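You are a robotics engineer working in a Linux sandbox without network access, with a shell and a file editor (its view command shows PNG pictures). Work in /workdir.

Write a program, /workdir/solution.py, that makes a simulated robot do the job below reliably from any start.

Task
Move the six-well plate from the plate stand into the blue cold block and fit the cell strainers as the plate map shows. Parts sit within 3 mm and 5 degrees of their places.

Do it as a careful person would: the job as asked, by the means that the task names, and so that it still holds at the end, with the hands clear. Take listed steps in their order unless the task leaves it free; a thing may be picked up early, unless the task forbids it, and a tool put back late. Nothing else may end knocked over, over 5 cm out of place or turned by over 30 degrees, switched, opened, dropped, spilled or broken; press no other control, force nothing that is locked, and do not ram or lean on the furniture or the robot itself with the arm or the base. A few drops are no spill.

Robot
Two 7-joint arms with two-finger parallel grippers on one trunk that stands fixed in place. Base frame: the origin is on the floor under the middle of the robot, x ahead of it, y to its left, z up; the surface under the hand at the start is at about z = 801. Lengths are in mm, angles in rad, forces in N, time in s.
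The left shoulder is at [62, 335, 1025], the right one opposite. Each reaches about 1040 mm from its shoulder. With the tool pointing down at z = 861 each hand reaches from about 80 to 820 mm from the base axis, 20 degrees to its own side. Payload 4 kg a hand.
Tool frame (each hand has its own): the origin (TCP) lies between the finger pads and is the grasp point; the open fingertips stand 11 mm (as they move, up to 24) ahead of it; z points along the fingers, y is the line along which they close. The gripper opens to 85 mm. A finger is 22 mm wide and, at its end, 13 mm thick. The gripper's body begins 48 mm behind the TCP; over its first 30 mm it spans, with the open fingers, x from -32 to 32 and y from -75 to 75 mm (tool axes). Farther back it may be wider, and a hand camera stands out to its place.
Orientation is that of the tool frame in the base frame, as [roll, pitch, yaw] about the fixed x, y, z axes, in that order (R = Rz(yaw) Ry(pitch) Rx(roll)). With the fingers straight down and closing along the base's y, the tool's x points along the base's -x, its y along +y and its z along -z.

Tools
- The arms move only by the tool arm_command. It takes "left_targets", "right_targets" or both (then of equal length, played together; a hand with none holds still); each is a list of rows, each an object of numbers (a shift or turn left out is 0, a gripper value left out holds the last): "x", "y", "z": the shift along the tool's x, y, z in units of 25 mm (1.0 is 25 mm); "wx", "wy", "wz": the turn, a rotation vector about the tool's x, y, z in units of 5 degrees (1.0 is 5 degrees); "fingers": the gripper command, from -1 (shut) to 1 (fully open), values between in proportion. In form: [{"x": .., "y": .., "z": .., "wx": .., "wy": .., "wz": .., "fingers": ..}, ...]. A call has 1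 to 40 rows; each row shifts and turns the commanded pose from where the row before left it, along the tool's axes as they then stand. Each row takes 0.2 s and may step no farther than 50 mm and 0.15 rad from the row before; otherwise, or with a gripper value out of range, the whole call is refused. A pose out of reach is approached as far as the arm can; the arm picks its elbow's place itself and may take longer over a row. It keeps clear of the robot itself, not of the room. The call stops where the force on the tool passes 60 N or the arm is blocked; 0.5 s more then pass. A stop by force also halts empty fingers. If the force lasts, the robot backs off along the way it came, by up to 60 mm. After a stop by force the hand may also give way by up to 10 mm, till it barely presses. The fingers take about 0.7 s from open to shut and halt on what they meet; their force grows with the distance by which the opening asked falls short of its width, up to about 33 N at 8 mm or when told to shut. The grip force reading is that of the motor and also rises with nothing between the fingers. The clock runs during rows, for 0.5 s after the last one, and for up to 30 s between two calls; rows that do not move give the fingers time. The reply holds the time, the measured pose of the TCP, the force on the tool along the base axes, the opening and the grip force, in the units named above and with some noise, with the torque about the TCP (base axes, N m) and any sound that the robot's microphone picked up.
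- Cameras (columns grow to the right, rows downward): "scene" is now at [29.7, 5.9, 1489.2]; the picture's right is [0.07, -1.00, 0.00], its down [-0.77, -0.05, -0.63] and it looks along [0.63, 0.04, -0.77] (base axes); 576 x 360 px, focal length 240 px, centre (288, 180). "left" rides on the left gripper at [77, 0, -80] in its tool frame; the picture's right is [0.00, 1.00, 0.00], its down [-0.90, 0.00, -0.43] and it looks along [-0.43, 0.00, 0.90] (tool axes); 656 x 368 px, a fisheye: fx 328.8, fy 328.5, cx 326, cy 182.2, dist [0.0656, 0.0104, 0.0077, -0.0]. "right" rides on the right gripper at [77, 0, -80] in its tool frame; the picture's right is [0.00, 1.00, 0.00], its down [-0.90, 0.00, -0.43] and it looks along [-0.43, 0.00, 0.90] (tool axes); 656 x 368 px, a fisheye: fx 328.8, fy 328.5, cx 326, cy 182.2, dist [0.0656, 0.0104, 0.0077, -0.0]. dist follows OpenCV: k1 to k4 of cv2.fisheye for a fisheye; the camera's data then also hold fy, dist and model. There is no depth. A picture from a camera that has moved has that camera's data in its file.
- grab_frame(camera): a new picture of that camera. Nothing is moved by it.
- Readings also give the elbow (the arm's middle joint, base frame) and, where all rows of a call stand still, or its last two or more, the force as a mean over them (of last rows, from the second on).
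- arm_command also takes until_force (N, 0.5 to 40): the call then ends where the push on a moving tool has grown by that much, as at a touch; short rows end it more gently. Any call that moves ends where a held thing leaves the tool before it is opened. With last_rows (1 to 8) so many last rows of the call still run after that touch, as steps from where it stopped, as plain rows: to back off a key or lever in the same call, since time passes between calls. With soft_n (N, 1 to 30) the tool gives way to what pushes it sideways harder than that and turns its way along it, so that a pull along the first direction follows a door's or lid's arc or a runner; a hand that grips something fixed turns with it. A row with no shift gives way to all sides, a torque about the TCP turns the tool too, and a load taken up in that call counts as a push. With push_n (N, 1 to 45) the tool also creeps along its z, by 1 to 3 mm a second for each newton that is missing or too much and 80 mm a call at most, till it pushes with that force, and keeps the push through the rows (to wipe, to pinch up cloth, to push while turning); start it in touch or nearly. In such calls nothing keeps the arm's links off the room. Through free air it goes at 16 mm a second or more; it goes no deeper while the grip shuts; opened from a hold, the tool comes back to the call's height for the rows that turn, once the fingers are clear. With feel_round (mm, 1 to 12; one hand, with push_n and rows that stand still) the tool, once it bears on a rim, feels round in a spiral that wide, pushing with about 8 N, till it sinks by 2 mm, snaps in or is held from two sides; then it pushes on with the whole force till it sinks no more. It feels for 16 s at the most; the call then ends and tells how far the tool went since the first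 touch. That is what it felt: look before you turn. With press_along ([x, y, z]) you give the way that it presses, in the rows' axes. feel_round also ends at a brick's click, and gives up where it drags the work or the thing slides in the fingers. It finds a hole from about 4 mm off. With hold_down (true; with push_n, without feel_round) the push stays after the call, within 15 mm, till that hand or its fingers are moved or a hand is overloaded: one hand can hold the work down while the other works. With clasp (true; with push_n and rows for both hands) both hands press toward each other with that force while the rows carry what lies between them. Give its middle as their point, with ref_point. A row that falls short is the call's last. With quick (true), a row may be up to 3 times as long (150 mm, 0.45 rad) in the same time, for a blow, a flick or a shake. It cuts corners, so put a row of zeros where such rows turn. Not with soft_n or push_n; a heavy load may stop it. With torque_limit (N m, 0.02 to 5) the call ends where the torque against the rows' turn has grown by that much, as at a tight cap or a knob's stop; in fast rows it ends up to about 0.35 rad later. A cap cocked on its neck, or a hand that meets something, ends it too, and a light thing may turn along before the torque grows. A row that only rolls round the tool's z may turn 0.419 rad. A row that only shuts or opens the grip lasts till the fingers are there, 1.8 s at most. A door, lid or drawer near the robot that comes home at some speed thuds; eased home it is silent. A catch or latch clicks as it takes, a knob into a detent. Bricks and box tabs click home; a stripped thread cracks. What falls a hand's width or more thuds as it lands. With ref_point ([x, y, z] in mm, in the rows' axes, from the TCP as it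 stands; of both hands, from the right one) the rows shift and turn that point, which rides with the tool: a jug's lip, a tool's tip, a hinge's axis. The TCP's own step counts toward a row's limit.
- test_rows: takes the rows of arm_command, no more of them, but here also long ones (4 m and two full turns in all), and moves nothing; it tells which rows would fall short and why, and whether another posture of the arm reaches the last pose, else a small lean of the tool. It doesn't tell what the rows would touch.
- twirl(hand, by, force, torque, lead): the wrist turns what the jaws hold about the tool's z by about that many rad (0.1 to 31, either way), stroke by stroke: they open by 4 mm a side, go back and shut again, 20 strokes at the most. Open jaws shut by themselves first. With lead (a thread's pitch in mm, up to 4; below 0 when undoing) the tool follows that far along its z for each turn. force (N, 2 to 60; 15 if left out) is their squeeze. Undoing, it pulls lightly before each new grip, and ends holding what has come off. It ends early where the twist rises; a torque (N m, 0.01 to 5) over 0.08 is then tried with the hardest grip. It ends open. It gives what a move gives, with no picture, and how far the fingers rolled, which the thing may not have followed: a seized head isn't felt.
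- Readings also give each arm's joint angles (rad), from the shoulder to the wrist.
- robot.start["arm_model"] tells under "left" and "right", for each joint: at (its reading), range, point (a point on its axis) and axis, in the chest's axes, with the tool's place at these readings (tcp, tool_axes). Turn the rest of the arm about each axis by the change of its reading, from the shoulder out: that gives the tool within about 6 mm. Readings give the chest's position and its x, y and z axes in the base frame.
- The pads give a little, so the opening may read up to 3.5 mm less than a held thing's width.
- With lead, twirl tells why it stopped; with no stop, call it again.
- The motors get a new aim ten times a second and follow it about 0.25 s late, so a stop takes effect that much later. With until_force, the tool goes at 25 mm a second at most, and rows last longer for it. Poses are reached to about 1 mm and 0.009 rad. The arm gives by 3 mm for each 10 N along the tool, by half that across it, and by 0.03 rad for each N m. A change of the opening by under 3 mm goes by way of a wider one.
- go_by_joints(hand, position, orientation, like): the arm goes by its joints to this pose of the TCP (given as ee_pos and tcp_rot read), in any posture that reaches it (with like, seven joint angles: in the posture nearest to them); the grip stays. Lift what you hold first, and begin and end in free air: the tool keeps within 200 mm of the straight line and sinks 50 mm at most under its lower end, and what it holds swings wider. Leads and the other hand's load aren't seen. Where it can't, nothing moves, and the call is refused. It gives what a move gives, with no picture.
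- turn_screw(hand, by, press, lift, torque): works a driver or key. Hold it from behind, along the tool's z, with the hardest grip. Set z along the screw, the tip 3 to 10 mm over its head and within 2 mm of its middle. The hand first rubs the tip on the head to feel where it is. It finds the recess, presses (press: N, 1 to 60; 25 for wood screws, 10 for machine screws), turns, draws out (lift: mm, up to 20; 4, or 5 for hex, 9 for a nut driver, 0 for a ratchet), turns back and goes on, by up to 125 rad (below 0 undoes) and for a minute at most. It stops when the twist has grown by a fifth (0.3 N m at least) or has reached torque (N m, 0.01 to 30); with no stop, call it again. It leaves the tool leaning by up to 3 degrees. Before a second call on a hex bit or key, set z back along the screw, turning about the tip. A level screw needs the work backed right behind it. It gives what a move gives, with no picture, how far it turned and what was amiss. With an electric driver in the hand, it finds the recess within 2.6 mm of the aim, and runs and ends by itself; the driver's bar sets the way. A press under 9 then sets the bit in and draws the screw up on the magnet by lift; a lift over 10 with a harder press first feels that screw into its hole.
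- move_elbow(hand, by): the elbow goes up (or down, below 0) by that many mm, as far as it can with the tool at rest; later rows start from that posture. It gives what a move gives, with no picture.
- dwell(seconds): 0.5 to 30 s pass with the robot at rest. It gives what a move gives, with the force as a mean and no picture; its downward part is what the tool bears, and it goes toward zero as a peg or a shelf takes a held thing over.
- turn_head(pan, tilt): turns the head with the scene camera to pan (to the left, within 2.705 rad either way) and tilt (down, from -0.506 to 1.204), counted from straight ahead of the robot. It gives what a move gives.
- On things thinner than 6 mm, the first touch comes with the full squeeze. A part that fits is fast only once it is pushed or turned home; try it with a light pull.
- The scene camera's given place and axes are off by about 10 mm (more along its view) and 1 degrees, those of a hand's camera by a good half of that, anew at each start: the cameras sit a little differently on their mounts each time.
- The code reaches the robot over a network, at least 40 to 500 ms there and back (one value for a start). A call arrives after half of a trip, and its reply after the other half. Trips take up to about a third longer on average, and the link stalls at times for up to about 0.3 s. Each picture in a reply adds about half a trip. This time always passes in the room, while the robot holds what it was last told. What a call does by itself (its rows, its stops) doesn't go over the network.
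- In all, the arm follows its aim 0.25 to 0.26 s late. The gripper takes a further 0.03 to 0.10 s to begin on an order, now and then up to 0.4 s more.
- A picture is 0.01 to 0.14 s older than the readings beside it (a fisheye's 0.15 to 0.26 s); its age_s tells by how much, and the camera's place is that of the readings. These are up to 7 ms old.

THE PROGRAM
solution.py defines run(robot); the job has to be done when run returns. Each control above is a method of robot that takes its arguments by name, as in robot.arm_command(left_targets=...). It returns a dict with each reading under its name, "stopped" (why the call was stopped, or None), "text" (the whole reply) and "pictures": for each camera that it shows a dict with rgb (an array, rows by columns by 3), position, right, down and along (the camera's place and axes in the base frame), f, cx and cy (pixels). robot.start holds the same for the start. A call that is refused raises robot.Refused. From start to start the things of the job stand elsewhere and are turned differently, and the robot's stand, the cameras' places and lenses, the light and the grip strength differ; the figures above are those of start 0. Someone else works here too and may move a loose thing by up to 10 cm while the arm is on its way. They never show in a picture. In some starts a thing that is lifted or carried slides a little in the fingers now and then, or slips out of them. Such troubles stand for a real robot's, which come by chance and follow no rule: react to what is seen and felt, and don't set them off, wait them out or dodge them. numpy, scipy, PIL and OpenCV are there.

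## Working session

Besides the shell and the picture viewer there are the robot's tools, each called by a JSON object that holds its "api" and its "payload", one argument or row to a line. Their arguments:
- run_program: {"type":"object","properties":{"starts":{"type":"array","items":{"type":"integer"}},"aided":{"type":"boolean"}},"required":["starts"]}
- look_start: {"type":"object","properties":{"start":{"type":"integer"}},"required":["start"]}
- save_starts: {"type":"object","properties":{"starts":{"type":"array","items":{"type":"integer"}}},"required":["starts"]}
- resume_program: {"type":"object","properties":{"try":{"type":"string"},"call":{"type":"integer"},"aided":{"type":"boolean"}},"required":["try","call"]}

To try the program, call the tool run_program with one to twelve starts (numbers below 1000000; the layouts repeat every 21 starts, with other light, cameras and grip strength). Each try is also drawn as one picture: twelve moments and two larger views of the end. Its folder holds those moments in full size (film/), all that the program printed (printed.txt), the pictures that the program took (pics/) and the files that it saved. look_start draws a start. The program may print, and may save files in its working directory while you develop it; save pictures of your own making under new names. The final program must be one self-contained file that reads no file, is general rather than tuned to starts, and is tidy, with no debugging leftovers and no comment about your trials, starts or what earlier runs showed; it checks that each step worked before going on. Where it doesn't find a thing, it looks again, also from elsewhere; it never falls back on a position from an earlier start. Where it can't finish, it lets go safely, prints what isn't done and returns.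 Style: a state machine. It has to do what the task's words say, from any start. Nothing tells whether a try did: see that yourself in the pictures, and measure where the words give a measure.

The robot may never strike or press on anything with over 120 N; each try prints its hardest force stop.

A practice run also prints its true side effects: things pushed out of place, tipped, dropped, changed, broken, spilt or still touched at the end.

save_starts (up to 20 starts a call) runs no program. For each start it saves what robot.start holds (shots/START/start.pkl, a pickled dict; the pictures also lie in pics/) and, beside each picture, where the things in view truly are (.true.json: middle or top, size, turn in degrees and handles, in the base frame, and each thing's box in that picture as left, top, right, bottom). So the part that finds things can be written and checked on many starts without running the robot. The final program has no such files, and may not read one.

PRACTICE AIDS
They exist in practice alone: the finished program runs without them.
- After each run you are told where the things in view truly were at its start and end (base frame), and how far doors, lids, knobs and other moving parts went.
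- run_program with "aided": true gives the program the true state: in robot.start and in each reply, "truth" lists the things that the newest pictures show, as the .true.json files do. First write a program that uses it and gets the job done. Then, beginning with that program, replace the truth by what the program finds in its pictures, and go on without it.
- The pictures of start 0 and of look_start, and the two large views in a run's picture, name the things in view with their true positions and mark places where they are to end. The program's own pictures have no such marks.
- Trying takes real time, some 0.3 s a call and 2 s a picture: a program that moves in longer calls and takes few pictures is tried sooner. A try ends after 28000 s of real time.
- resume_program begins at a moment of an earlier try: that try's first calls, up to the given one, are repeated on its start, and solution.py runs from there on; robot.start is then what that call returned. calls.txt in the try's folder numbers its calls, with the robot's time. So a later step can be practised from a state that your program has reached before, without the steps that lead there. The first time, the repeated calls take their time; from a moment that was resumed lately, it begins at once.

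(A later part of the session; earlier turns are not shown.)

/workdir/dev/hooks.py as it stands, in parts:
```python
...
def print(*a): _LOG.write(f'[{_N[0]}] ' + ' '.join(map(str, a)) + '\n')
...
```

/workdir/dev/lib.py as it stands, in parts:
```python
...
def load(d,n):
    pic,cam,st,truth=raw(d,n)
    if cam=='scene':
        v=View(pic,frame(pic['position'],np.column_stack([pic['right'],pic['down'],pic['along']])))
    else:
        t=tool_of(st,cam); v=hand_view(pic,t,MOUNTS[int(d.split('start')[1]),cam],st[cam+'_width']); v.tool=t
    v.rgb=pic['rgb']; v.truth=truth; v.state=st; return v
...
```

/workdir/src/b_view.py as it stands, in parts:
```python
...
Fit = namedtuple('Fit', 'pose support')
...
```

View /workdir/runs/008_start21/film.png

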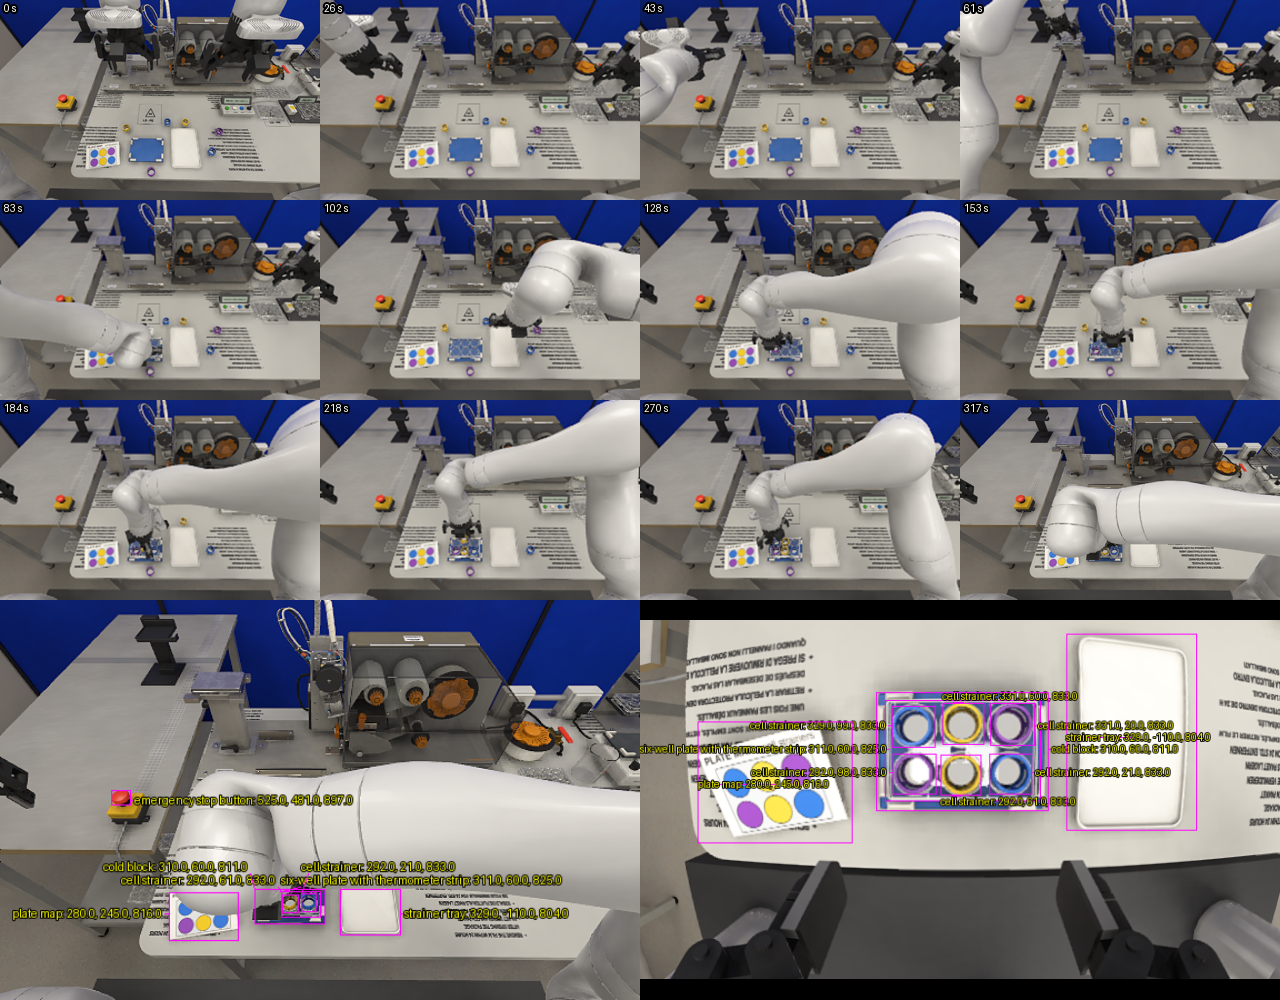

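{"api": "run_program", "payload": {
  "starts": [23,24,25,26,27,28,29,30]
}}

```text
start 23: the program ran to its end; ended at 286 s after 206 calls; force stops 0; side effects: none; picture: runs/009_start23/film.png
truly, at the start (base frame, mm): six-well plate with thermometer strip middle [730.0, 391.0, 1059.0], turned -45.0 degrees; cell strainer middle [782.0, -235.0, 814.0], turned -140.0 degrees; cell strainer middle [510.0, -204.0, 814.0], turned -63.0 degrees; cell strainer middle [663.0, -41.0, 814.0], turned 79.0 degrees; cell strainer middle [690.0, -335.0, 814.0], turned -160.0 degrees; cell strainer middle [640.0, -269.0, 818.0], turned -168.0 degrees; cell strainer middle [593.0, 16.0, 814.0], turned 163.0 degrees; emergency stop button middle [385.0, 358.0, 897.0], slid to 0.0 (shut 0.0, open 6.0); plate map middle [460.0, 75.0, 816.0], turned -46.0 degrees
truly, at the end (base frame, mm): six-well plate with thermometer strip middle [530.0, -91.0, 825.0], turned -45.0 degrees; cell strainer middle [517.0, -51.0, 833.0], turned -58.0 degrees; cell strainer middle [544.0, -133.0, 833.0], turned -32.0 degrees; cell strainer middle [517.0, -105.0, 833.0], turned 23.0 degrees; cell strainer middle [545.0, -77.0, 833.0], turned -116.0 degrees; cell strainer middle [572.0, -104.0, 833.0], turned -176.0 degrees; cell strainer middle [489.0, -78.0, 833.0], turned 176.0 degrees; cold block middle [530.0, -92.0, 811.0], turned -45.0 degrees; strainer tray middle [664.0, -199.0, 804.0], turned -45.0 degrees; plate map middle [460.0, 75.0, 816.0], turned -46.0 degrees; emergency stop button middle [385.0, 358.0, 897.0], slid to 0.0 (shut 0.0, open 6.0); height clamp lever middle [698.0, 436.0, 978.0], turned to 0.0 degrees (shut 0.0, open 80.0)
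truly, parts that move: emergency stop button slides from 0 (shut) to 6 (open) mm: 0 at the start, 0 to 0 on the way, 0 at the end; plate stand nest slides from 0 (shut) to 25 (open) mm: -0 at the start, -0 to -0 on the way, -0 at the end; height clamp lever turns from 0 (shut) to 80 (open) degrees: 0 at the start, 0 to 0 on the way, 0 at the end; plate stand column slides from 0 (shut) to 10 (open) mm: 0 at the start, 0 to 0 on the way, 0 at the end; front foot clamp lever turns from 0 (shut) to 80 (open) degrees: 0 at the start, 0 to 0 on the way, 0 at the end; applicator swing arm turns from 0 (shut) to 104 (open) degrees: -0 at the start, -0 to -0 on the way, -0 at the end; print head lever turns from 0 (shut) to 85 (open) degrees: -0 at the start, -0 to -0 on the way, -0 at the end; applicator pad slides from 0 (shut) to 90 (open) mm: 0 at the start, 0 to 0 on the way, 0 at the end

start 24: the program ran to its end; ended at 417 s after 263 calls; force stops 0; side effects: none; picture: runs/009_start24/film.png
truly, at the start (base frame, mm): six-well plate with thermometer strip middle [695.0, 356.0, 1059.0], turned -45.0 degrees; cell strainer middle [772.0, -209.0, 814.0], turned -58.0 degrees; cell strainer middle [473.0, -230.0, 814.0], turned 50.0 degrees; cell strainer middle [552.0, -324.0, 814.0], turned -57.0 degrees; cell strainer middle [669.0, -107.0, 814.0], turned 60.0 degrees; cell strainer middle [693.0, -195.0, 818.0], turned 163.0 degrees; cell strainer middle [568.0, -18.0, 814.0], turned 101.0 degrees; emergency stop button middle [350.0, 322.0, 897.0], slid to 0.0 (shut 0.0, open 6.0); cold block middle [495.0, -127.0, 811.0], turned -45.0 degrees
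truly, at the end (base frame, mm): six-well plate with thermometer strip middle [496.0, -127.0, 825.0], turned -45.0 degrees; cell strainer middle [483.0, -86.0, 833.0], turned 21.0 degrees; cell strainer middle [510.0, -168.0, 833.0], turned 58.0 degrees; cell strainer middle [511.0, -113.0, 833.0], turned -14.0 degrees; cell strainer middle [483.0, -141.0, 833.0], turned 10.0 degrees; cell strainer middle [538.0, -142.0, 833.0], turned 151.0 degrees; cell strainer middle [455.0, -113.0, 833.0], turned 115.0 degrees; cold block middle [495.0, -127.0, 811.0], turned -45.0 degrees; strainer tray middle [629.0, -234.0, 804.0], turned -45.0 degrees; emergency stop button middle [350.0, 322.0, 897.0], slid to 0.0 (shut 0.0, open 6.0); plate map middle [435.0, 81.0, 816.0], turned -46.0 degrees; height clamp lever middle [663.0, 400.0, 978.0], turned to 0.0 degrees (shut 0.0, open 80.0); plate stand nest middle [694.0, 355.0, 1018.0], slid to -0.0 (shut 0.0, open 25.0)
truly, parts that move: emergency stop button slides from 0 (shut) to 6 (open) mm: 0 at the start, 0 to 0 on the way, 0 at the end; plate stand nest slides from 0 (shut) to 25 (open) mm: -0 at the start, -0 to -0 on the way, -0 at the end; height clamp lever turns from 0 (shut) to 80 (open) degrees: 0 at the start, 0 to 0 on the way, 0 at the end; plate stand column slides from 0 (shut) to 10 (open) mm: 0 at the start, 0 to 0 on the way, -0 at the end; front foot clamp lever turns from 0 (shut) to 80 (open) degrees: 0 at the start, 0 to 0 on the way, 0 at the end; print head lever turns from 0 (shut) to 85 (open) degrees: -0 at the start, -0 to -0 on the way, -0 at the end; apply button slides from 0 (shut) to 4 (open) mm: -0 at the start, -0 to -0 on the way, -0 at the end; applicator swing arm turns from 0 (shut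) to 104 (open) degrees: -0 at the start, -0 to -0 on the way, -0 at the end

start 25: the program ran to its end; ended at 296 s after 234 calls; force stops 0; side effects: none; picture: runs/009_start25/film.png
truly, at the start (base frame, mm): six-well plate with thermometer strip middle [695.0, 356.0, 1059.0], turned -45.0 degrees; cell strainer middle [784.0, -280.0, 814.0], turned -105.0 degrees; cell strainer middle [614.0, -102.0, 814.0], turned 133.0 degrees; cell strainer middle [570.0, -227.0, 818.0], turned 59.0 degrees; cell strainer middle [679.0, -378.0, 814.0], turned 175.0 degrees; cell strainer middle [584.0, -41.0, 814.0], turned -162.0 degrees; cell strainer middle [738.0, -315.0, 814.0], turned 60.0 degrees; plate map middle [339.0, 18.0, 816.0], turned -41.0 degrees; emergency stop button middle [350.0, 322.0, 897.0], slid to 0.0 (shut 0.0, open 6.0)
truly, at the end (base frame, mm): six-well plate with thermometer strip middle [496.0, -127.0, 825.0], turned -45.0 degrees; cell strainer middle [483.0, -85.0, 833.0], turned -18.0 degrees; cell strainer middle [510.0, -168.0, 833.0], turned 155.0 degrees; cell strainer middle [482.0, -141.0, 833.0], turned 24.0 degrees; cell strainer middle [510.0, -112.0, 833.0], turned -135.0 degrees; cell strainer middle [453.0, -113.0, 833.0], turned -147.0 degrees; cell strainer middle [537.0, -141.0, 833.0], turned 59.0 degrees; cold block middle [495.0, -127.0, 811.0], turned -45.0 degrees; strainer tray middle [618.0, -234.0, 804.0], turned -44.0 degrees; emergency stop button middle [350.0, 322.0, 897.0], slid to 0.0 (shut 0.0, open 6.0); plate map middle [339.0, 18.0, 816.0], turned -41.0 degrees; height clamp lever middle [663.0, 400.0, 978.0], turned to 0.0 degrees (shut 0.0, open 80.0); plate stand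 nest middle [694.0, 355.0, 1018.0], slid to -0.0 (shut 0.0, open 25.0)
truly, parts that move: emergency stop button slides from 0 (shut) to 6 (open) mm: 0 at the start, 0 to 0 on the way, 0 at the end; plate stand nest slides from 0 (shut) to 25 (open) mm: -0 at the start, -0 to -0 on the way, -0 at the end; height clamp lever turns from 0 (shut) to 80 (open) degrees: 0 at the start, 0 to 0 on the way, 0 at the end; plate stand column slides from 0 (shut) to 10 (open) mm: 0 at the start, 0 to 0 on the way, 0 at the end; front foot clamp lever turns from 0 (shut) to 80 (open) degrees: 0 at the start, 0 to 0 on the way, 0 at the end; applicator swing arm turns from 0 (shut) to 104 (open) degrees: -0 at the start, -0 to -0 on the way, -0 at the end; print head lever turns from 0 (shut) to 85 (open) degrees: -0 at the start, -0 to -0 on the way, -0 at the end; applicator pad slides from 0 (shut) to 90 (open) mm: 0 at the start, 0 to 0 on the way, 0 at the end

start 26: the program ran to its end; ended at 426 s after 272 calls; force stops 0; side effects: none; picture: runs/009_start26/film.png
truly, at the start (base frame, mm): six-well plate with thermometer strip middle [695.0, 356.0, 1059.0], turned -45.0 degrees; cell strainer middle [531.0, -15.0, 814.0], turned 0.0 degrees; cell strainer middle [606.0, -97.0, 814.0], turned -66.0 degrees; cell strainer middle [597.0, -357.0, 814.0], turned -175.0 degrees; cell strainer middle [751.0, -332.0, 814.0], turned 170.0 degrees; cell strainer middle [574.0, -235.0, 818.0], turned 97.0 degrees; cell strainer middle [699.0, -137.0, 814.0], turned -122.0 degrees; emergency stop button middle [350.0, 322.0, 897.0], slid to 0.0 (shut 0.0, open 6.0); plate map middle [397.0, 17.0, 816.0], turned -34.0 degrees; cold block middle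 [495.0, -127.0, 811.0], turned -45.0 degrees
truly, at the end (base frame, mm): six-well plate with thermometer strip middle [496.0, -127.0, 825.0], turned -45.0 degrees; cell strainer middle [482.0, -86.0, 833.0], turned 56.0 degrees; cell strainer middle [510.0, -167.0, 833.0], turned -45.0 degrees; cell strainer middle [483.0, -141.0, 833.0], turned 166.0 degrees; cell strainer middle [510.0, -112.0, 833.0], turned -145.0 degrees; cell strainer middle [454.0, -112.0, 833.0], turned 131.0 degrees; cell strainer middle [538.0, -141.0, 833.0], turned -138.0 degrees; cold block middle [495.0, -127.0, 811.0], turned -45.0 degrees; strainer tray middle [629.0, -234.0, 804.0], turned -45.0 degrees; plate map middle [397.0, 17.0, 816.0], turned -34.0 degrees; emergency stop button middle [350.0, 322.0, 897.0], slid to 0.0 (shut 0.0, open 6.0); height clamp lever middle [663.0, 400.0, 978.0], turned to 0.0 degrees (shut 0.0, open 80.0); plate stand nest middle [694.0, 355.0, 1018.0], slid to -0.0 (shut 0.0, open 25.0)
truly, parts that move: emergency stop button slides from 0 (shut) to 6 (open) mm: 0 at the start, 0 to 0 on the way, 0 at the end; plate stand nest slides from 0 (shut) to 25 (open) mm: -0 at the start, -0 to -0 on the way, -0 at the end; plate stand column slides from 0 (shut) to 10 (open) mm: 0 at the start, 0 to 0 on the way, 0 at the end; front foot clamp lever turns from 0 (shut) to 80 (open) degrees: 0 at the start, 0 to 0 on the way, 0 at the end; height clamp lever turns from 0 (shut) to 80 (open) degrees: 0 at the start, 0 to 0 on the way, 0 at the end; applicator swing arm turns from 0 (shut) to 104 (open) degrees: -0 at the start, -0 to -0 on the way, -0 at the end; print head lever turns from 0 (shut) to 85 (open) degrees: -0 at the start, -0 to -0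 on the way, -0 at the end; applicator pad slides from 0 (shut) to 90 (open) mm: 0 at the start, 0 to 0 on the way, 0 at the end

start 27: the program ran to its end; ended at 366 s after 284 calls; force stops 0; side effects: none; picture: runs/009_start27/film.png
truly, at the start (base frame, mm): six-well plate with thermometer strip middle [695.0, 427.0, 1059.0], turned -45.0 degrees; cell strainer middle [743.0, -288.0, 814.0], turned -59.0 degrees; cell strainer middle [562.0, 67.0, 814.0], turned 70.0 degrees; cell strainer middle [792.0, -165.0, 814.0], turned -133.0 degrees; cell strainer middle [631.0, -122.0, 818.0], turned 84.0 degrees; cell strainer middle [687.0, -89.0, 818.0], turned -25.0 degrees; cell strainer middle [628.0, -224.0, 818.0], turned 93.0 degrees; emergency stop button middle [350.0, 393.0, 897.0], slid to 0.0 (shut 0.0, open 6.0); plate map middle [353.0, 40.0, 816.0], turned -34.0 degrees; cold block middle [495.0, -57.0, 811.0], turned -45.0 degrees
truly, at the end (base frame, mm): six-well plate with thermometer strip middle [495.0, -56.0, 825.0], turned -45.0 degrees; cell strainer middle [482.0, -14.0, 833.0], turned 9.0 degrees; cell strainer middle [510.0, -98.0, 833.0], turned 77.0 degrees; cell strainer middle [509.0, -41.0, 833.0], turned -90.0 degrees; cell strainer middle [482.0, -71.0, 833.0], turned 33.0 degrees; cell strainer middle [454.0, -42.0, 833.0], turned 0.0 degrees; cell strainer middle [537.0, -69.0, 833.0], turned 69.0 degrees; cold block middle [495.0, -57.0, 811.0], turned -45.0 degrees; plate map middle [353.0, 40.0, 816.0], turned -34.0 degrees; emergency stop button middle [350.0, 393.0, 897.0], slid to 0.0 (shut 0.0, open 6.0); strainer tray middle [654.0, -151.0, 804.0], turned -46.0 degrees; height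 clamp lever middle [663.0, 471.0, 978.0], turned to 0.0 degrees (shut 0.0, open 80.0); plate stand nest middle [694.0, 426.0, 1018.0], slid to -0.0 (shut 0.0, open 25.0)
truly, parts that move: emergency stop button slides from 0 (shut) to 6 (open) mm: 0 at the start, 0 to 0 on the way, 0 at the end; plate stand nest slides from 0 (shut) to 25 (open) mm: -0 at the start, -0 to -0 on the way, -0 at the end; plate stand column slides from 0 (shut) to 10 (open) mm: 0 at the start, 0 to 0 on the way, -0 at the end; front foot clamp lever turns from 0 (shut) to 80 (open) degrees: 0 at the start, 0 to 0 on the way, 0 at the end; height clamp lever turns from 0 (shut) to 80 (open) degrees: 0 at the start, 0 to 0 on the way, 0 at the end; applicator swing arm turns from 0 (shut) to 104 (open) degrees: -0 at the start, -0 to -0 on the way, -0 at the end; print head lever turns from 0 (shut) to 85 (open) degrees: -0 at the start, -0 to -0 on the way, -0 at the end; applicator pad slides from 0 (shut) to 90 (open) mm: 0 at the start, 0 to 0 on the way, 0 at the end

start 28: the program ran to its end; ended at 277 s after 196 calls; force stops 0; side effects: strainer purple is still touched; picture: runs/009_start28/film.png
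truly, at the start (base frame, mm): six-well plate with thermometer strip middle [793.0, 260.0, 1059.0], turned -90.0 degrees; cell strainer middle [447.0, -97.0, 814.0], turned -54.0 degrees; cell strainer middle [265.0, -74.0, 818.0], turned 83.0 degrees; cell strainer middle [371.0, -141.0, 818.0], turned 26.0 degrees; cell strainer middle [290.0, -236.0, 814.0], turned -62.0 degrees; cell strainer middle [377.0, -284.0, 814.0], turned -62.0 degrees; cell strainer middle [428.0, -21.0, 814.0], turned -25.0 degrees; print head lever middle [700.0, -108.0, 994.0], turned to -0.0 degrees (shut 0.0, open 85.0); cold block middle [310.0, 60.0, 811.0], turned -90.0 degrees; strainer tray middle [329.0, -110.0, 804.0], turned -90.0 degrees; plate map middle [303.0, 282.0, 816.0], turned -91.0 degrees
truly, at the end (base frame, mm): six-well plate with thermometer strip middle [311.0, 60.0, 825.0], turned -90.0 degrees; cell strainer middle [292.0, 21.0, 833.0], turned -85.0 degrees; cell strainer middle [329.0, 100.0, 833.0], turned 76.0 degrees; cell strainer middle [292.0, 59.0, 833.0], turned -74.0 degrees; cell strainer middle [331.0, 59.0, 833.0], turned -85.0 degrees; cell strainer middle [341.0, -39.0, 873.0], turned -106.0 degrees; cell strainer middle [292.0, 99.0, 833.0], turned -66.0 degrees; strainer tray middle [329.0, -110.0, 804.0], turned -90.0 degrees; cold block middle [310.0, 60.0, 811.0], turned -90.0 degrees; plate map middle [303.0, 282.0, 816.0], turned -91.0 degrees; emergency stop button middle [525.0, 481.0, 897.0], slid to 0.0 (shut 0.0, open 6.0); apply button middle [528.0, -339.0, 834.0], slid to -0.0 (shut 0.0, open 4.0); feed button middle [528.0, -377.0, 834.0], slid to -0.0 (shut 0.0, open 4.0); reset button middle [528.0, -414.0, 834.0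], slid to -0.0 (shut 0.0, open 4.0)
truly, parts that move: print head lever turns from 0 (shut) to 85 (open) degrees: -0 at the start, -0 to -0 on the way, -0 at the end; labeller power switch turns from 0 (shut) to 60 (open) degrees: 60 at the start, 60 to 60 on the way, 60 at the end; reset button slides from 0 (shut) to 4 (open) mm: -0 at the start, -0 to -0 on the way, -0 at the end; feed button slides from 0 (shut) to 4 (open) mm: -0 at the start, -0 to -0 on the way, -0 at the end; apply button slides from 0 (shut) to 4 (open) mm: -0 at the start, -0 to -0 on the way, -0 at the end; printer cover turns from 0 (shut) to 165 (open) degrees: -0 at the start, -0 to -0 on the way, -0 at the end; ribbon supply knob turns from 0 (shut) to 360 (open) degrees: 0 at the start, 0 to 0 on the way, 0 at the end; emergency stop button slides from 0 (shut) to 6 (open) mm: 0 at the start, 0 to 0 on the way, 0 at the end

start 29: the program ran to its end; ended at 282 s after 224 calls; force stops 0; side effects: none; picture: runs/009_start29/film.png
truly, at the start (base frame, mm): six-well plate with thermometer strip middle [730.0, 321.0, 1059.0], turned -45.0 degrees; cell strainer middle [592.0, -39.0, 814.0], turned -154.0 degrees; cell strainer middle [762.0, -342.0, 814.0], turned 107.0 degrees; cell strainer middle [632.0, -130.0, 814.0], turned -164.0 degrees; cell strainer middle [729.0, -405.0, 814.0], turned -11.0 degrees; cell strainer middle [583.0, -355.0, 814.0], turned 117.0 degrees; cell strainer middle [656.0, -254.0, 818.0], turned -133.0 degrees; emergency stop button middle [385.0, 287.0, 897.0], slid to 0.0 (shut 0.0, open 6.0); plate map middle [384.0, -36.0, 816.0], turned -27.0 degrees
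truly, at the end (base frame, mm): six-well plate with thermometer strip middle [531.0, -162.0, 825.0], turned -45.0 degrees; cell strainer middle [545.0, -204.0, 833.0], turned -139.0 degrees; cell strainer middle [518.0, -120.0, 833.0], turned -163.0 degrees; cell strainer middle [518.0, -177.0, 833.0], turned 136.0 degrees; cell strainer middle [546.0, -149.0, 833.0], turned 40.0 degrees; cell strainer middle [491.0, -148.0, 833.0], turned 164.0 degrees; cell strainer middle [574.0, -176.0, 833.0], turned -140.0 degrees; cold block middle [530.0, -162.0, 811.0], turned -45.0 degrees; strainer tray middle [664.0, -269.0, 804.0], turned -45.0 degrees; plate map middle [384.0, -36.0, 816.0], turned -27.0 degrees; emergency stop button middle [385.0, 287.0, 897.0], slid to 0.0 (shut 0.0, open 6.0); height clamp lever middle [698.0, 365.0, 978.0], turned to 0.0 degrees (shut 0.0, open 80.0)
truly, parts that move: emergency stop button slides from 0 (shut) to 6 (open) mm: 0 at the start, 0 to 0 on the way, 0 at the end; height clamp lever turns from 0 (shut) to 80 (open) degrees: 0 at the start, 0 to 0 on the way, 0 at the end; plate stand nest slides from 0 (shut) to 25 (open) mm: -0 at the start, -0 to -0 on the way, -0 at the end; plate stand column slides from 0 (shut) to 10 (open) mm: 0 at the start, 0 to 0 on the way, 0 at the end; front foot clamp lever turns from 0 (shut) to 80 (open) degrees: 0 at the start, 0 to 0 on the way, 0 at the end; applicator swing arm turns from 0 (shut) to 104 (open) degrees: -0 at the start, -0 to -0 on the way, -0 at the end; print head lever turns from 0 (shut) to 85 (open) degrees: -0 at the start, -0 to -0 on the way, -0 at the end; applicator pad slides from 0 (shut) to 90 (open) mm: 0 at the start, 0 to 0 on the way, 0 at the end

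start 30: the program ran to its end; ended at 354 s after 247 calls; force stops 0; side effects: none; picture: runs/009_start30/film.png
truly, at the start (base frame, mm): six-well plate with thermometer strip middle [730.0, 392.0, 1059.0], turned -45.0 degrees; cell strainer middle [605.0, -224.0, 818.0], turned -5.0 degrees; cell strainer middle [751.0, -299.0, 814.0], turned 124.0 degrees; cell strainer middle [635.0, -19.0, 814.0], turned 26.0 degrees; cell strainer middle [681.0, -352.0, 814.0], turned 136.0 degrees; cell strainer middle [682.0, -205.0, 818.0], turned -65.0 degrees; cell strainer middle [689.0, -284.0, 814.0], turned 67.0 degrees; emergency stop button middle [385.0, 358.0, 897.0], slid to 0.0 (shut 0.0, open 6.0); plate map middle [403.0, 69.0, 816.0], turned -30.0 degrees
truly, at the end (base frame, mm): six-well plate with thermometer strip middle [531.0, -92.0, 825.0], turned -45.0 degrees; cell strainer middle [546.0, -133.0, 833.0], turned 28.0 degrees; cell strainer middle [518.0, -51.0, 833.0], turned -133.0 degrees; cell strainer middle [518.0, -106.0, 833.0], turned -25.0 degrees; cell strainer middle [545.0, -77.0, 833.0], turned -180.0 degrees; cell strainer middle [490.0, -78.0, 833.0], turned -31.0 degrees; cell strainer middle [574.0, -105.0, 833.0], turned 62.0 degrees; cold block middle [530.0, -92.0, 811.0], turned -45.0 degrees; strainer tray middle [664.0, -198.0, 804.0], turned -45.0 degrees; emergency stop button middle [385.0, 358.0, 897.0], slid to 0.0 (shut 0.0, open 6.0); plate map middle [403.0, 69.0, 816.0], turned -30.0 degrees; height clamp lever middle [698.0, 436.0, 978.0], turned to 0.0 degrees (shut 0.0, open 80.0)
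truly, parts that move: emergency stop button slides from 0 (shut) to 6 (open) mm: 0 at the start, 0 to 0 on the way, 0 at the end; plate stand nest slides from 0 (shut) to 25 (open) mm: -0 at the start, -0 to -0 on the way, -0 at the end; height clamp lever turns from 0 (shut) to 80 (open) degrees: 0 at the start, 0 to 0 on the way, 0 at the end; plate stand column slides from 0 (shut) to 10 (open) mm: 0 at the start, 0 to 0 on the way, 0 at the end; front foot clamp lever turns from 0 (shut) to 80 (open) degrees: 0 at the start, 0 to 0 on the way, 0 at the end; applicator swing arm turns from 0 (shut) to 104 (open) degrees: -0 at the start, -0 to -0 on the way, -0 at the end; print head lever turns from 0 (shut) to 85 (open) degrees: -0 at the start, -0 to -0 on the way, -0 at the end; applicator pad slides from 0 (shut) to 90 (open) mm: 0 at the start, 0 to 0 on the way, 0 at the end
```

```bash
cd /workdir && cat > dev/dig.py <<'E'
import sys,re,glob,numpy as np
def vec(s): return np.array([float(x) for x in re.findall(r'-?\d+\.?\d*',s)])
AB={'get ready':'','find block':'B','read map':'M','find plate':'Fp','take plate':'Tp','carry plate':'Cp','seat plate':'Sp','check plate':'Kp','inspect wells':'I','find strainers':'F','take strainer':'T','fit strainer':'S','finish':'.'}
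for d in sorted(sum((glob.glob(f'/workdir/runs/{a}') for a in sys.argv[1:]),[])):
    L=open(d+'/log.txt').read().split('\n'); seq=[]; odd=[]; n=0; mins={}; wells=[]
    def low(k,v): mins[k]=min(mins.get(k,9),v)
    for l in L:
        m=re.match(r'\[(\d+)\] (.*)',l)
        if m:
            n=m[1]
            if m[2] in AB: seq.append(AB[m[2]])
            elif not m[2].startswith(('A1 blue, A2 yellow, A3 purple, B1 purple, B2 yellow, B3 blue','The plate sits')): seq.append(f'<{n}:{m[2][:110]}>')
            if m[2]=='inspect wells': wells=[]
            continue
        l=l.strip()
        if l.startswith('pic'): n=l.split()[1]
        if l.startswith('!!'): odd.append(l[:170])
        m=re.match(r'(strainer in hand|plate in hand|plate|seated plate) (\d\.\d\d) \[(.*?)\]',l)
        if m:
            v=vec(m[3]); low(m[1],float(m[2]))
            if float(m[2])<0.6 or np.abs(v[:3]).max()>2.6 or np.abs(v[3:]).max()>2.5: odd.append(f'{n} '+l)
        m=re.match(r'(fit|seat) (True|False) \[(.*?)\]',l)
        if m and (m[2]=='False' or np.abs(vec(m[3])).max()>2.2): odd.append(f'{n} '+l)
        m=re.match(r'(mount|strainer Fit.*s=)\s?(\d\.\d\d)',l)
        if m: low(m[1][:8],float(m[2]))
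        m=re.match(r'well .* (\d\.\d\d) \[(.*?)\]',l)
        if m and float(m[1])>.5: wells.append(vec(m[2])); low('well',float(m[1]))
        elif m: mins['empty']=max(mins.get('empty',0),float(m[1]))
    w=np.array(wells) if wells else np.zeros((1,6))
    print(d.split('/')[-1],' '.join(seq).replace('I T S','*'),'|',' '.join(f'{k.replace("strainer","s").replace("plate","p").replace(" ","")}={v}' for k,v in mins.items()),'| wells',len(wells),np.hypot(w[:,0],w[:,1]).max().round(1),np.hypot(w[:,3],w[:,4]).max().round(1))
    for o in odd[:12]: print('     ',o)
E
python dev/dig.py '008*' '009*'; tail -12 runs/009_start28/log.txt | cut -c1-1500
```

```text
008_start21  B M Fp Tp Cp Sp Kp I F T S * * * S * * I . | mount=0.93 pinhand=0.77 seatedp=0.73 empty=0.42 s=0.76 sinhand=0.72 p=0.81 well=0.7 | wells 6 1.2 1.0
      137 fit True [-0.42  2.81 -0.29]
      167 fit True [ 0.59  1.77 13.83]
008_start22  B M Fp Tp Cp Sp Kp I F T T T S * * S * * * I . | mount=0.86 pinhand=0.78 seatedp=0.74 empty=0.41 s=0.31 sinhand=0.72 p=0.81 well=0.65 | wells 6 1.1 1.1
      136 fit True [ 0.31  0.43 11.71]
009_start23  B M Fp Tp Cp Sp Kp I F T S * * * * I T T T S I . | mount=0.87 pinhand=0.78 seatedp=0.78 empty=0.42 s=0.31 sinhand=0.73 p=0.73 well=0.69 | wells 6 1.3 0.5
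009_start24  B M Fp Tp Cp Sp Kp I F T S I T T T S * S S * S * * I . | mount=0.88 pinhand=0.7 seatedp=0.74 empty=0.42 s=0.3 sinhand=0.73 p=0.79 well=0.67 | wells 6 1.2 0.5
      149 fit True [ 0.15  1.19 12.01]
      159 fit True [ 0.74 -0.1  13.55]
      192 fit True [ 0.07 -0.08 11.15]
009_start25  B M Fp Tp Cp Sp Sp Sp Kp I F T S * * * * * I . | mount=0.88 pinhand=0.73 seatedp=0.78 empty=0.42 s=0.85 sinhand=0.76 p=0.79 well=0.71 | wells 6 1.0 1.1
      49 seat True [ 0.28 -0.09  5.9 ]
      60 seat True [-0.49 -0.18  6.72]
009_start26  B M Fp Tp Cp Sp Sp Sp Kp I F T S * * * * * S I . | mount=0.9 pinhand=0.73 seatedp=0.76 empty=0.5 s=0.86 sinhand=0.66 p=0.82 well=0.52 | wells 6 1.2 0.9
      49 seat True [0.88 0.56 8.2 ]
      62 seat True [0.   0.27 7.21]
      74 seat True [-1.01  1.67  2.23]
      251 fit True [-0.45  0.88 13.98]
009_start27  B M Fp Tp Cp Sp Sp Kp I F T S S * * S S * S * * I . | mount=0.86 pinhand=0.79 seatedp=0.75 empty=0.42 s=0.84 sinhand=0.77 p=0.79 well=0.71 | wells 6 1.1 0.6
      50 seat True [ 0.02 -0.27  4.68]
      91 strainer in hand 0.79 [-0.4  0.   5.5 -0.2  0.8  0. ] 30.40
      95 fit True [-2.47  2.1  16.14]
      162 fit True [-1.28 -0.85 11.62]
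      172 fit True [ 0.2   0.52 11.  ]
      210 fit True [-0.9   1.69 11.13]
009_start28  B M Fp Tp Cp Sp Kp I F T S I T T S * * * * <196:the right arm fell short> <196:recover> <196:give up> <196:Not done.> | mount=0.95 pinhand=0.72 seatedp=0.78 empty=0.42 s=0.81 sinhand=0.7 p=0.8 well=0.69 | wells 5 1.3 0.7
      38 plate in hand 0.72 [ 1.2 -0.1 -3.9 -0.2  0.4 -0. ] 52.10
      !! 196 arm_command None ((right hand out of reach, approached as far as the arm can, row 12 (row 12: joint 1 at its end (1 is at the shoulder); short by 5.0 mm and 0.017 
009_start29  B M Fp Tp Cp Sp Kp I F T T S * * * * * I . | mount=0.86 pinhand=0.79 seatedp=0.71 empty=0.44 s=0.78 sinhand=0.74 p=0.75 well=0.71 | wells 6 1.0 0.6
009_start30  B M Fp Tp Cp Sp Sp Kp I F T S * * * * * I . | mount=0.89 pinhand=0.76 seatedp=0.77 empty=0.42 s=0.82 sinhand=0.77 p=0.71 well=0.69 | wells 6 0.9 0.9
      53 seat True [-0.01  0.43  8.  ]
      177 strainer in hand 0.86 [-1.8  0.1  4.5 -0.2  0.5  0. ] 30.40
right_width: 30.9
right_finger_force: 44.5
right_joint angles: [3.058, -0.956, 1.599, 1.901, 0.995, 1.356, -2.344]
right_elbow: [400.5, -345.7, 1270.5]
right hand out of reach, approached as far as the arm can: row 12 (row 12: joint 1 at its end (1 is at the shoulder); short by 5.0 mm and 0.017 rad)
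right joints allow a turn about the tool's z of: [0.698, -5.411]
chest position: [0.1, 0.0, 1024.8]
chest axes: [[1.0, 0.0, 0.0], [0.0, 1.0, 0.0], [0.0, 0.0, 1.0]]
head pan, tilt: [-0.002, 0.901]
[196] give up
[196] Not done.
    cpu 41.01
```

```bash
cd /workdir && sed -n '/\[6[0-9]\] take strainer/,/fit strainer/p' runs/008_start22/log.txt | grep -v 'blob' | head -24; echo; grep -n -B8 -A3 'seat True' runs/009_start25/log.txt | grep -v pic | cut -d- -f2- | head -40; python - <<'E'
import pickle,glob,numpy as np
np.set_printoptions(suppress=True,precision=2,linewidth=200)
for f in sorted(glob.glob('runs/009_start28/p*.pkl'))[14:]:
    s=pickle.load(open(f,'rb'))['state']; print(f[-7:-4],np.round(s['right_ee_pos']),np.array(s['right_joint angles']),np.round(s['right_elbow']))
E
```

```text
[63] take strainer
    pic 66 right t 106.50
    grip [13.   10.67  0.61  0.   48.  ]
    pic 69 right t 111.90
    strainer Fit([516.1 -18.8 830.3] yaw -0.0 tilt 0.0 s=0.31) [-0.  0. -0.  0. -0. -0.]
[70] take strainer
    pic 73 right t 116.60
[73] take strainer
    pic 76 right t 122.20
    grip [13.   23.76  0.03  0.   48.  ]
    pic 79 right t 126.90
    strainer Fit([ 732.4 -314.3  828.7] yaw -0.0 tilt 0.0 s=0.89) [-0.  -0.1 -1.7 -0.   0.  -0. ]
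    at strainer [ 0.06 -1.11  2.17]
    width 30.90
[81] fit strainer

[43] seat plate
    sight block Fit([ 495.1 -127.3  815. ] yaw 45.8 tilt 0.0 s=0.65)
    block Fit([ 495.1 -127.   814.5] yaw 45.2 tilt 0.0 s=0.90)
    plate in hand 0.86 [-0.  -0.  -0.1  0.   0.2 -0. ] 51.90
    plate in hand 0.88 [-0. -0.  0. -0.  0. -0.] 51.90
    block Fit([ 495.1 -127.7  814.2] yaw 45.2 tilt 0.0 s=0.84) [-0.5 -0.6 -0.3  0.  -0.  -0.1]
0.09  5.9 ]
[54] seat plate
    sight block Fit([ 495.1 -127.7  815. ] yaw 45.8 tilt 0.0 s=0.65)
    block Fit([ 494.9 -127.4  814.5] yaw 45.2 tilt 0.0 s=0.90)
    plate in hand 0.86 [-0.   0.   0.1 -0.1 -0.1  0. ] 51.90
    plate in hand 0.89 [-0.  0.  0. -0. -0. -0.] 51.90
    block Fit([ 495.9 -128.8  814.1] yaw 45.3 tilt 0.0 s=0.69) [-0.3 -1.7 -0.3  0.   0.   0. ]
0.49 -0.18  6.72]
[65] seat plate
    sight block Fit([ 495.9 -126.3  815. ] yaw 45.8 tilt 0.0 s=0.64)
    block Fit([ 495.2 -127.4  814.5] yaw 45.1 tilt 0.0 s=0.94)
    plate in hand 0.86 [-0.  0. -0.  0.  0.  0.] 51.90
    plate in hand 0.88 [ 0. -0.  0. -0. -0. -0.] 51.90
    block Fit([ 495.1 -127.5  814.6] yaw 45.1 tilt 0.0 s=0.57) [-0.2 -0.   0.2 -0.  -0.  -0.1]
1.01 -0.08 -0.15]
[77] check plate
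    sight block Fit([ 495.1 -127.5  815. ] yaw 45.8 tilt 0.0 s=0.57)
060 [262.  61. 913.] [ 0.82  0.5  -0.66  1.85  0.73  0.98 -1.86] [ 202. -192. 1399.]
063 [ 304. -109. 1044.] [ 0.26 -0.07 -0.64  1.96  0.22  1.05 -0.99] [  31. -345. 1444.]
067 [392. -53. 915.] [ 0.21  0.35 -0.61  2.05  0.43  0.55 -0.41] [ 197. -306. 1421.]
070 [432. -17. 869.] [ 0.35  0.68 -0.56  1.62  0.42  0.96 -0.35] [ 306. -247. 1356.]
077 [296. 100. 903.] [ 0.82  0.6  -0.4   1.57  0.27  1.02 -1.29] [ 224. -162. 1375.]
080 [295. 100. 886.] [ 0.84  0.63 -0.4   1.58  0.31  0.99 -1.34] [ 228. -152. 1368.]
088 [262.  60. 914.] [ 1.08  0.42 -0.28  1.86  0.53  0.88 -1.68] [ 145. -181. 1409.]
091 [ 234. -113.  917.] [ 0.5  -0.05 -0.35  2.45 -0.08  0.44  0.12] [  42. -346. 1444.]
094 [ 404. -122.  915.] [ 0.39  0.23 -0.17  2.14  0.07  0.48 -0.05] [ 147. -299. 1436.]
097 [450. -96. 869.] [ 0.44  0.55 -0.14  1.75  0.09  0.85 -0.07] [ 260. -240. 1383.]
103 [294.  20. 901.] [ 0.94  0.43 -0.05  1.82  0.02  0.89 -1.  ] [ 168. -192. 1405.]
106 [294.  20. 884.] [ 0.95  0.45 -0.04  1.85  0.03  0.83 -1.02] [ 172. -184. 1401.]
114 [262.  59. 915.] [ 1.35  0.4   0.07  1.86  0.35  0.83 -1.51] [ 101. -170. 1413.]
118 [ 331. -168.  917.] [ 0.44  0.04 -0.09  2.37 -0.02  0.45  0.05] [  74. -325. 1445.]
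121 [ 375. -139.  870.] [ 0.48  0.39 -0.08  2.02  0.04  0.74 -0.02] [ 209. -259. 1411.]
127 [291.  59. 902.] [ 1.22  0.49  0.27  1.72 -0.15  0.94 -2.06] [ 136. -145. 1396.]
130 [292.  57. 886.] [ 1.23  0.52  0.27  1.74 -0.14  0.91 -2.07] [ 138. -134. 1390.]
138 [262.  60. 914.] [ 1.38  0.4   0.11  1.87  0.34  0.81 -1.5 ] [  96. -170. 1413.]
141 [ 315. -226.  914.] [ 0.94 -0.08  0.54  2.49  0.09  0.43 -0.07] [  46. -358. 1446.]
144 [ 294. -234.  866.] [ 0.86  0.2   0.56  2.38 -0.19  0.6   0.26] [ 121. -270. 1435.]
150 [334.  61. 902.] [ 1.31  0.58  0.54  1.63 -0.34  1.03 -0.65] [ 127. -105. 1376.]
153 [335.  61. 886.] [ 1.3   0.59  0.53  1.66 -0.34  0.98 -0.64] [ 128. -102. 1371.]
162 [263.  60. 914.] [ 1.8   0.46  0.71  1.89 -0.04  0.77 -1.13] [  24. -143. 1400.]
165 [ 235. -111.  916.] [ 1.68 -0.1   0.75  2.48  0.17  0.43 -0.16] [  73. -366. 1443.]
168 [268. -71. 869.] [ 1.47  0.38  0.75  2.16 -0.4   0.74  0.45] [  86. -170. 1411.]
173 [335. 104. 903.] [ 1.42  0.68  0.72  1.51 -0.48  1.13  0.18] [ 105.  -63. 1350.]
176 [335. 102. 884.] [ 1.42  0.7   0.7   1.54 -0.49  1.07  0.19] [ 109.  -58. 1342.]
185 [262.  58. 914.] [ 2.04  0.59  1.11  1.9  -0.37  0.81 -0.81] [ -42. -111. 1370.]
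188 [ 328. -291.  917.] [ 2.62  0.12  2.67  2.49 -0.26  0.47  0.43] [  23. -289. 1442.]
191 [ 380. -283.  869.] [ 2.68 -0.37  2.46  2.19  0.36  0.69 -0.3 ] [ 199. -383. 1416.]
```

```bash
cd /workdir && for s in 008_start21 009_start24 009_start27; do grep -E '^    (aim|fit True|fit False|fitting)' runs/$s/log.txt | tr -d '\n' | sed 's/    fitting/\nfitting/g'; echo; done; python - <<'E'
import pickle,cv2,numpy as np
ims=[]
for d,ns in(('008_start22',(66,69,73)),):
    for n in ns: ims.append(list(pickle.load(open(f'runs/{d}/p{n:03d}.pkl','rb'))['pictures'].values())[0]['rgb'][:,:,::-1])
cv2.imwrite('pics/z.png',np.hstack(ims))
E
```

```text
fitting yaw 0.00 5.00    aim [ 0.33  0.79 23.39]    fit True [-0.07 -0.41 -1.11]
fitting yaw 0.00 5.00    aim [ 0.25  0.14 22.28]    fit True [1.15 0.24 0.48]
fitting yaw -67.50 4.41    aim [-0.62  0.31 20.81]    fit True [-0.42  2.81 -0.29]
fitting yaw 0.00 5.00    aim [ 1.49  1.67 22.43]    fit True [ 0.59  1.77 13.83]
fitting yaw 0.00 5.00    aim [-0.6   0.8  22.19]    fit True [ 0.3   0.1  -0.11]
fitting yaw 45.00 4.61    aim [ 0.02 -0.49 22.21]    fit True [-1.18 -0.69  0.71]
fitting yaw -45.00 3.67    aim [-0.06  0.04 22.8 ]    fit True [0.64 0.04 0.1 ]

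fitting yaw 0.00 5.00    aim [ 0.19  0.31 22.17]    fit True [-0.41  0.31 -1.13]
fitting yaw 0.00 5.00    aim [ 0.17  0.62 20.14]    fit True [0.27 0.92 0.44]
fitting yaw -75.00 4.35    aim [ 0.15  1.09 21.41]    fit True [ 0.15  1.19 12.01]
fitting yaw -75.00 4.35    aim [ 0.24 -0.5  22.15]    fit True [ 0.74 -0.1  13.55]
fitting yaw -75.00 4.35    aim [ 0.04  0.37 21.62]    fit True [ 0.14  0.57 -0.58]
fitting yaw 0.00 5.00    aim [-0.13  0.32 23.15]    fit True [ 0.07 -0.08 11.15]
fitting yaw 0.00 5.00    aim [-0.16 -0.18 21.82]    fit True [-0.26 -0.18 -0.68]
fitting yaw 45.00 3.17    aim [ 0.54 -0.69 21.72]    fit True [ 0.44 -0.29  0.82]
fitting yaw -45.00 2.79    aim [ 0.93 -0.47 21.01]    fit True [ 0.23 -0.97 -0.29]

fitting yaw 0.00 5.00    aim [-0.97  1.2  21.54]    fit True [-2.47  2.1  16.14]
fitting yaw 0.00 5.00    aim [-0.27 -0.78 20.88]    fit True [-0.57 -0.58  2.18]
fitting yaw 0.00 5.00    aim [-0.51  0.72 21.54]    fit True [0.69 0.02 0.04]
fitting yaw -75.00 4.35    aim [-0.68 -0.35 21.92]    fit True [-1.28 -0.85 11.62]
fitting yaw -75.00 4.35    aim [ 0.4  -0.38 21.7 ]    fit True [ 0.2   0.52 11.  ]
fitting yaw -75.00 4.35    aim [ 0.59 -0.41 21.99]    fit True [ 0.19 -0.91 -0.41]
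fitting yaw 0.00 5.00    aim [-0.9   0.59 22.73]    fit True [-0.9   1.69 11.13]
fitting yaw 0.00 5.00    aim [-0.44 -0.13 20.89]    fit True [-0.44 -0.13 -0.41]
fitting yaw 45.00 3.42    aim [ 0.74  0.45 22.84]    fit True [0.64 0.85 0.94]
fitting yaw -45.00 4.15    aim [-0.48  0.45 22.46]    fit True [-0.28  0.55  0.06]
```

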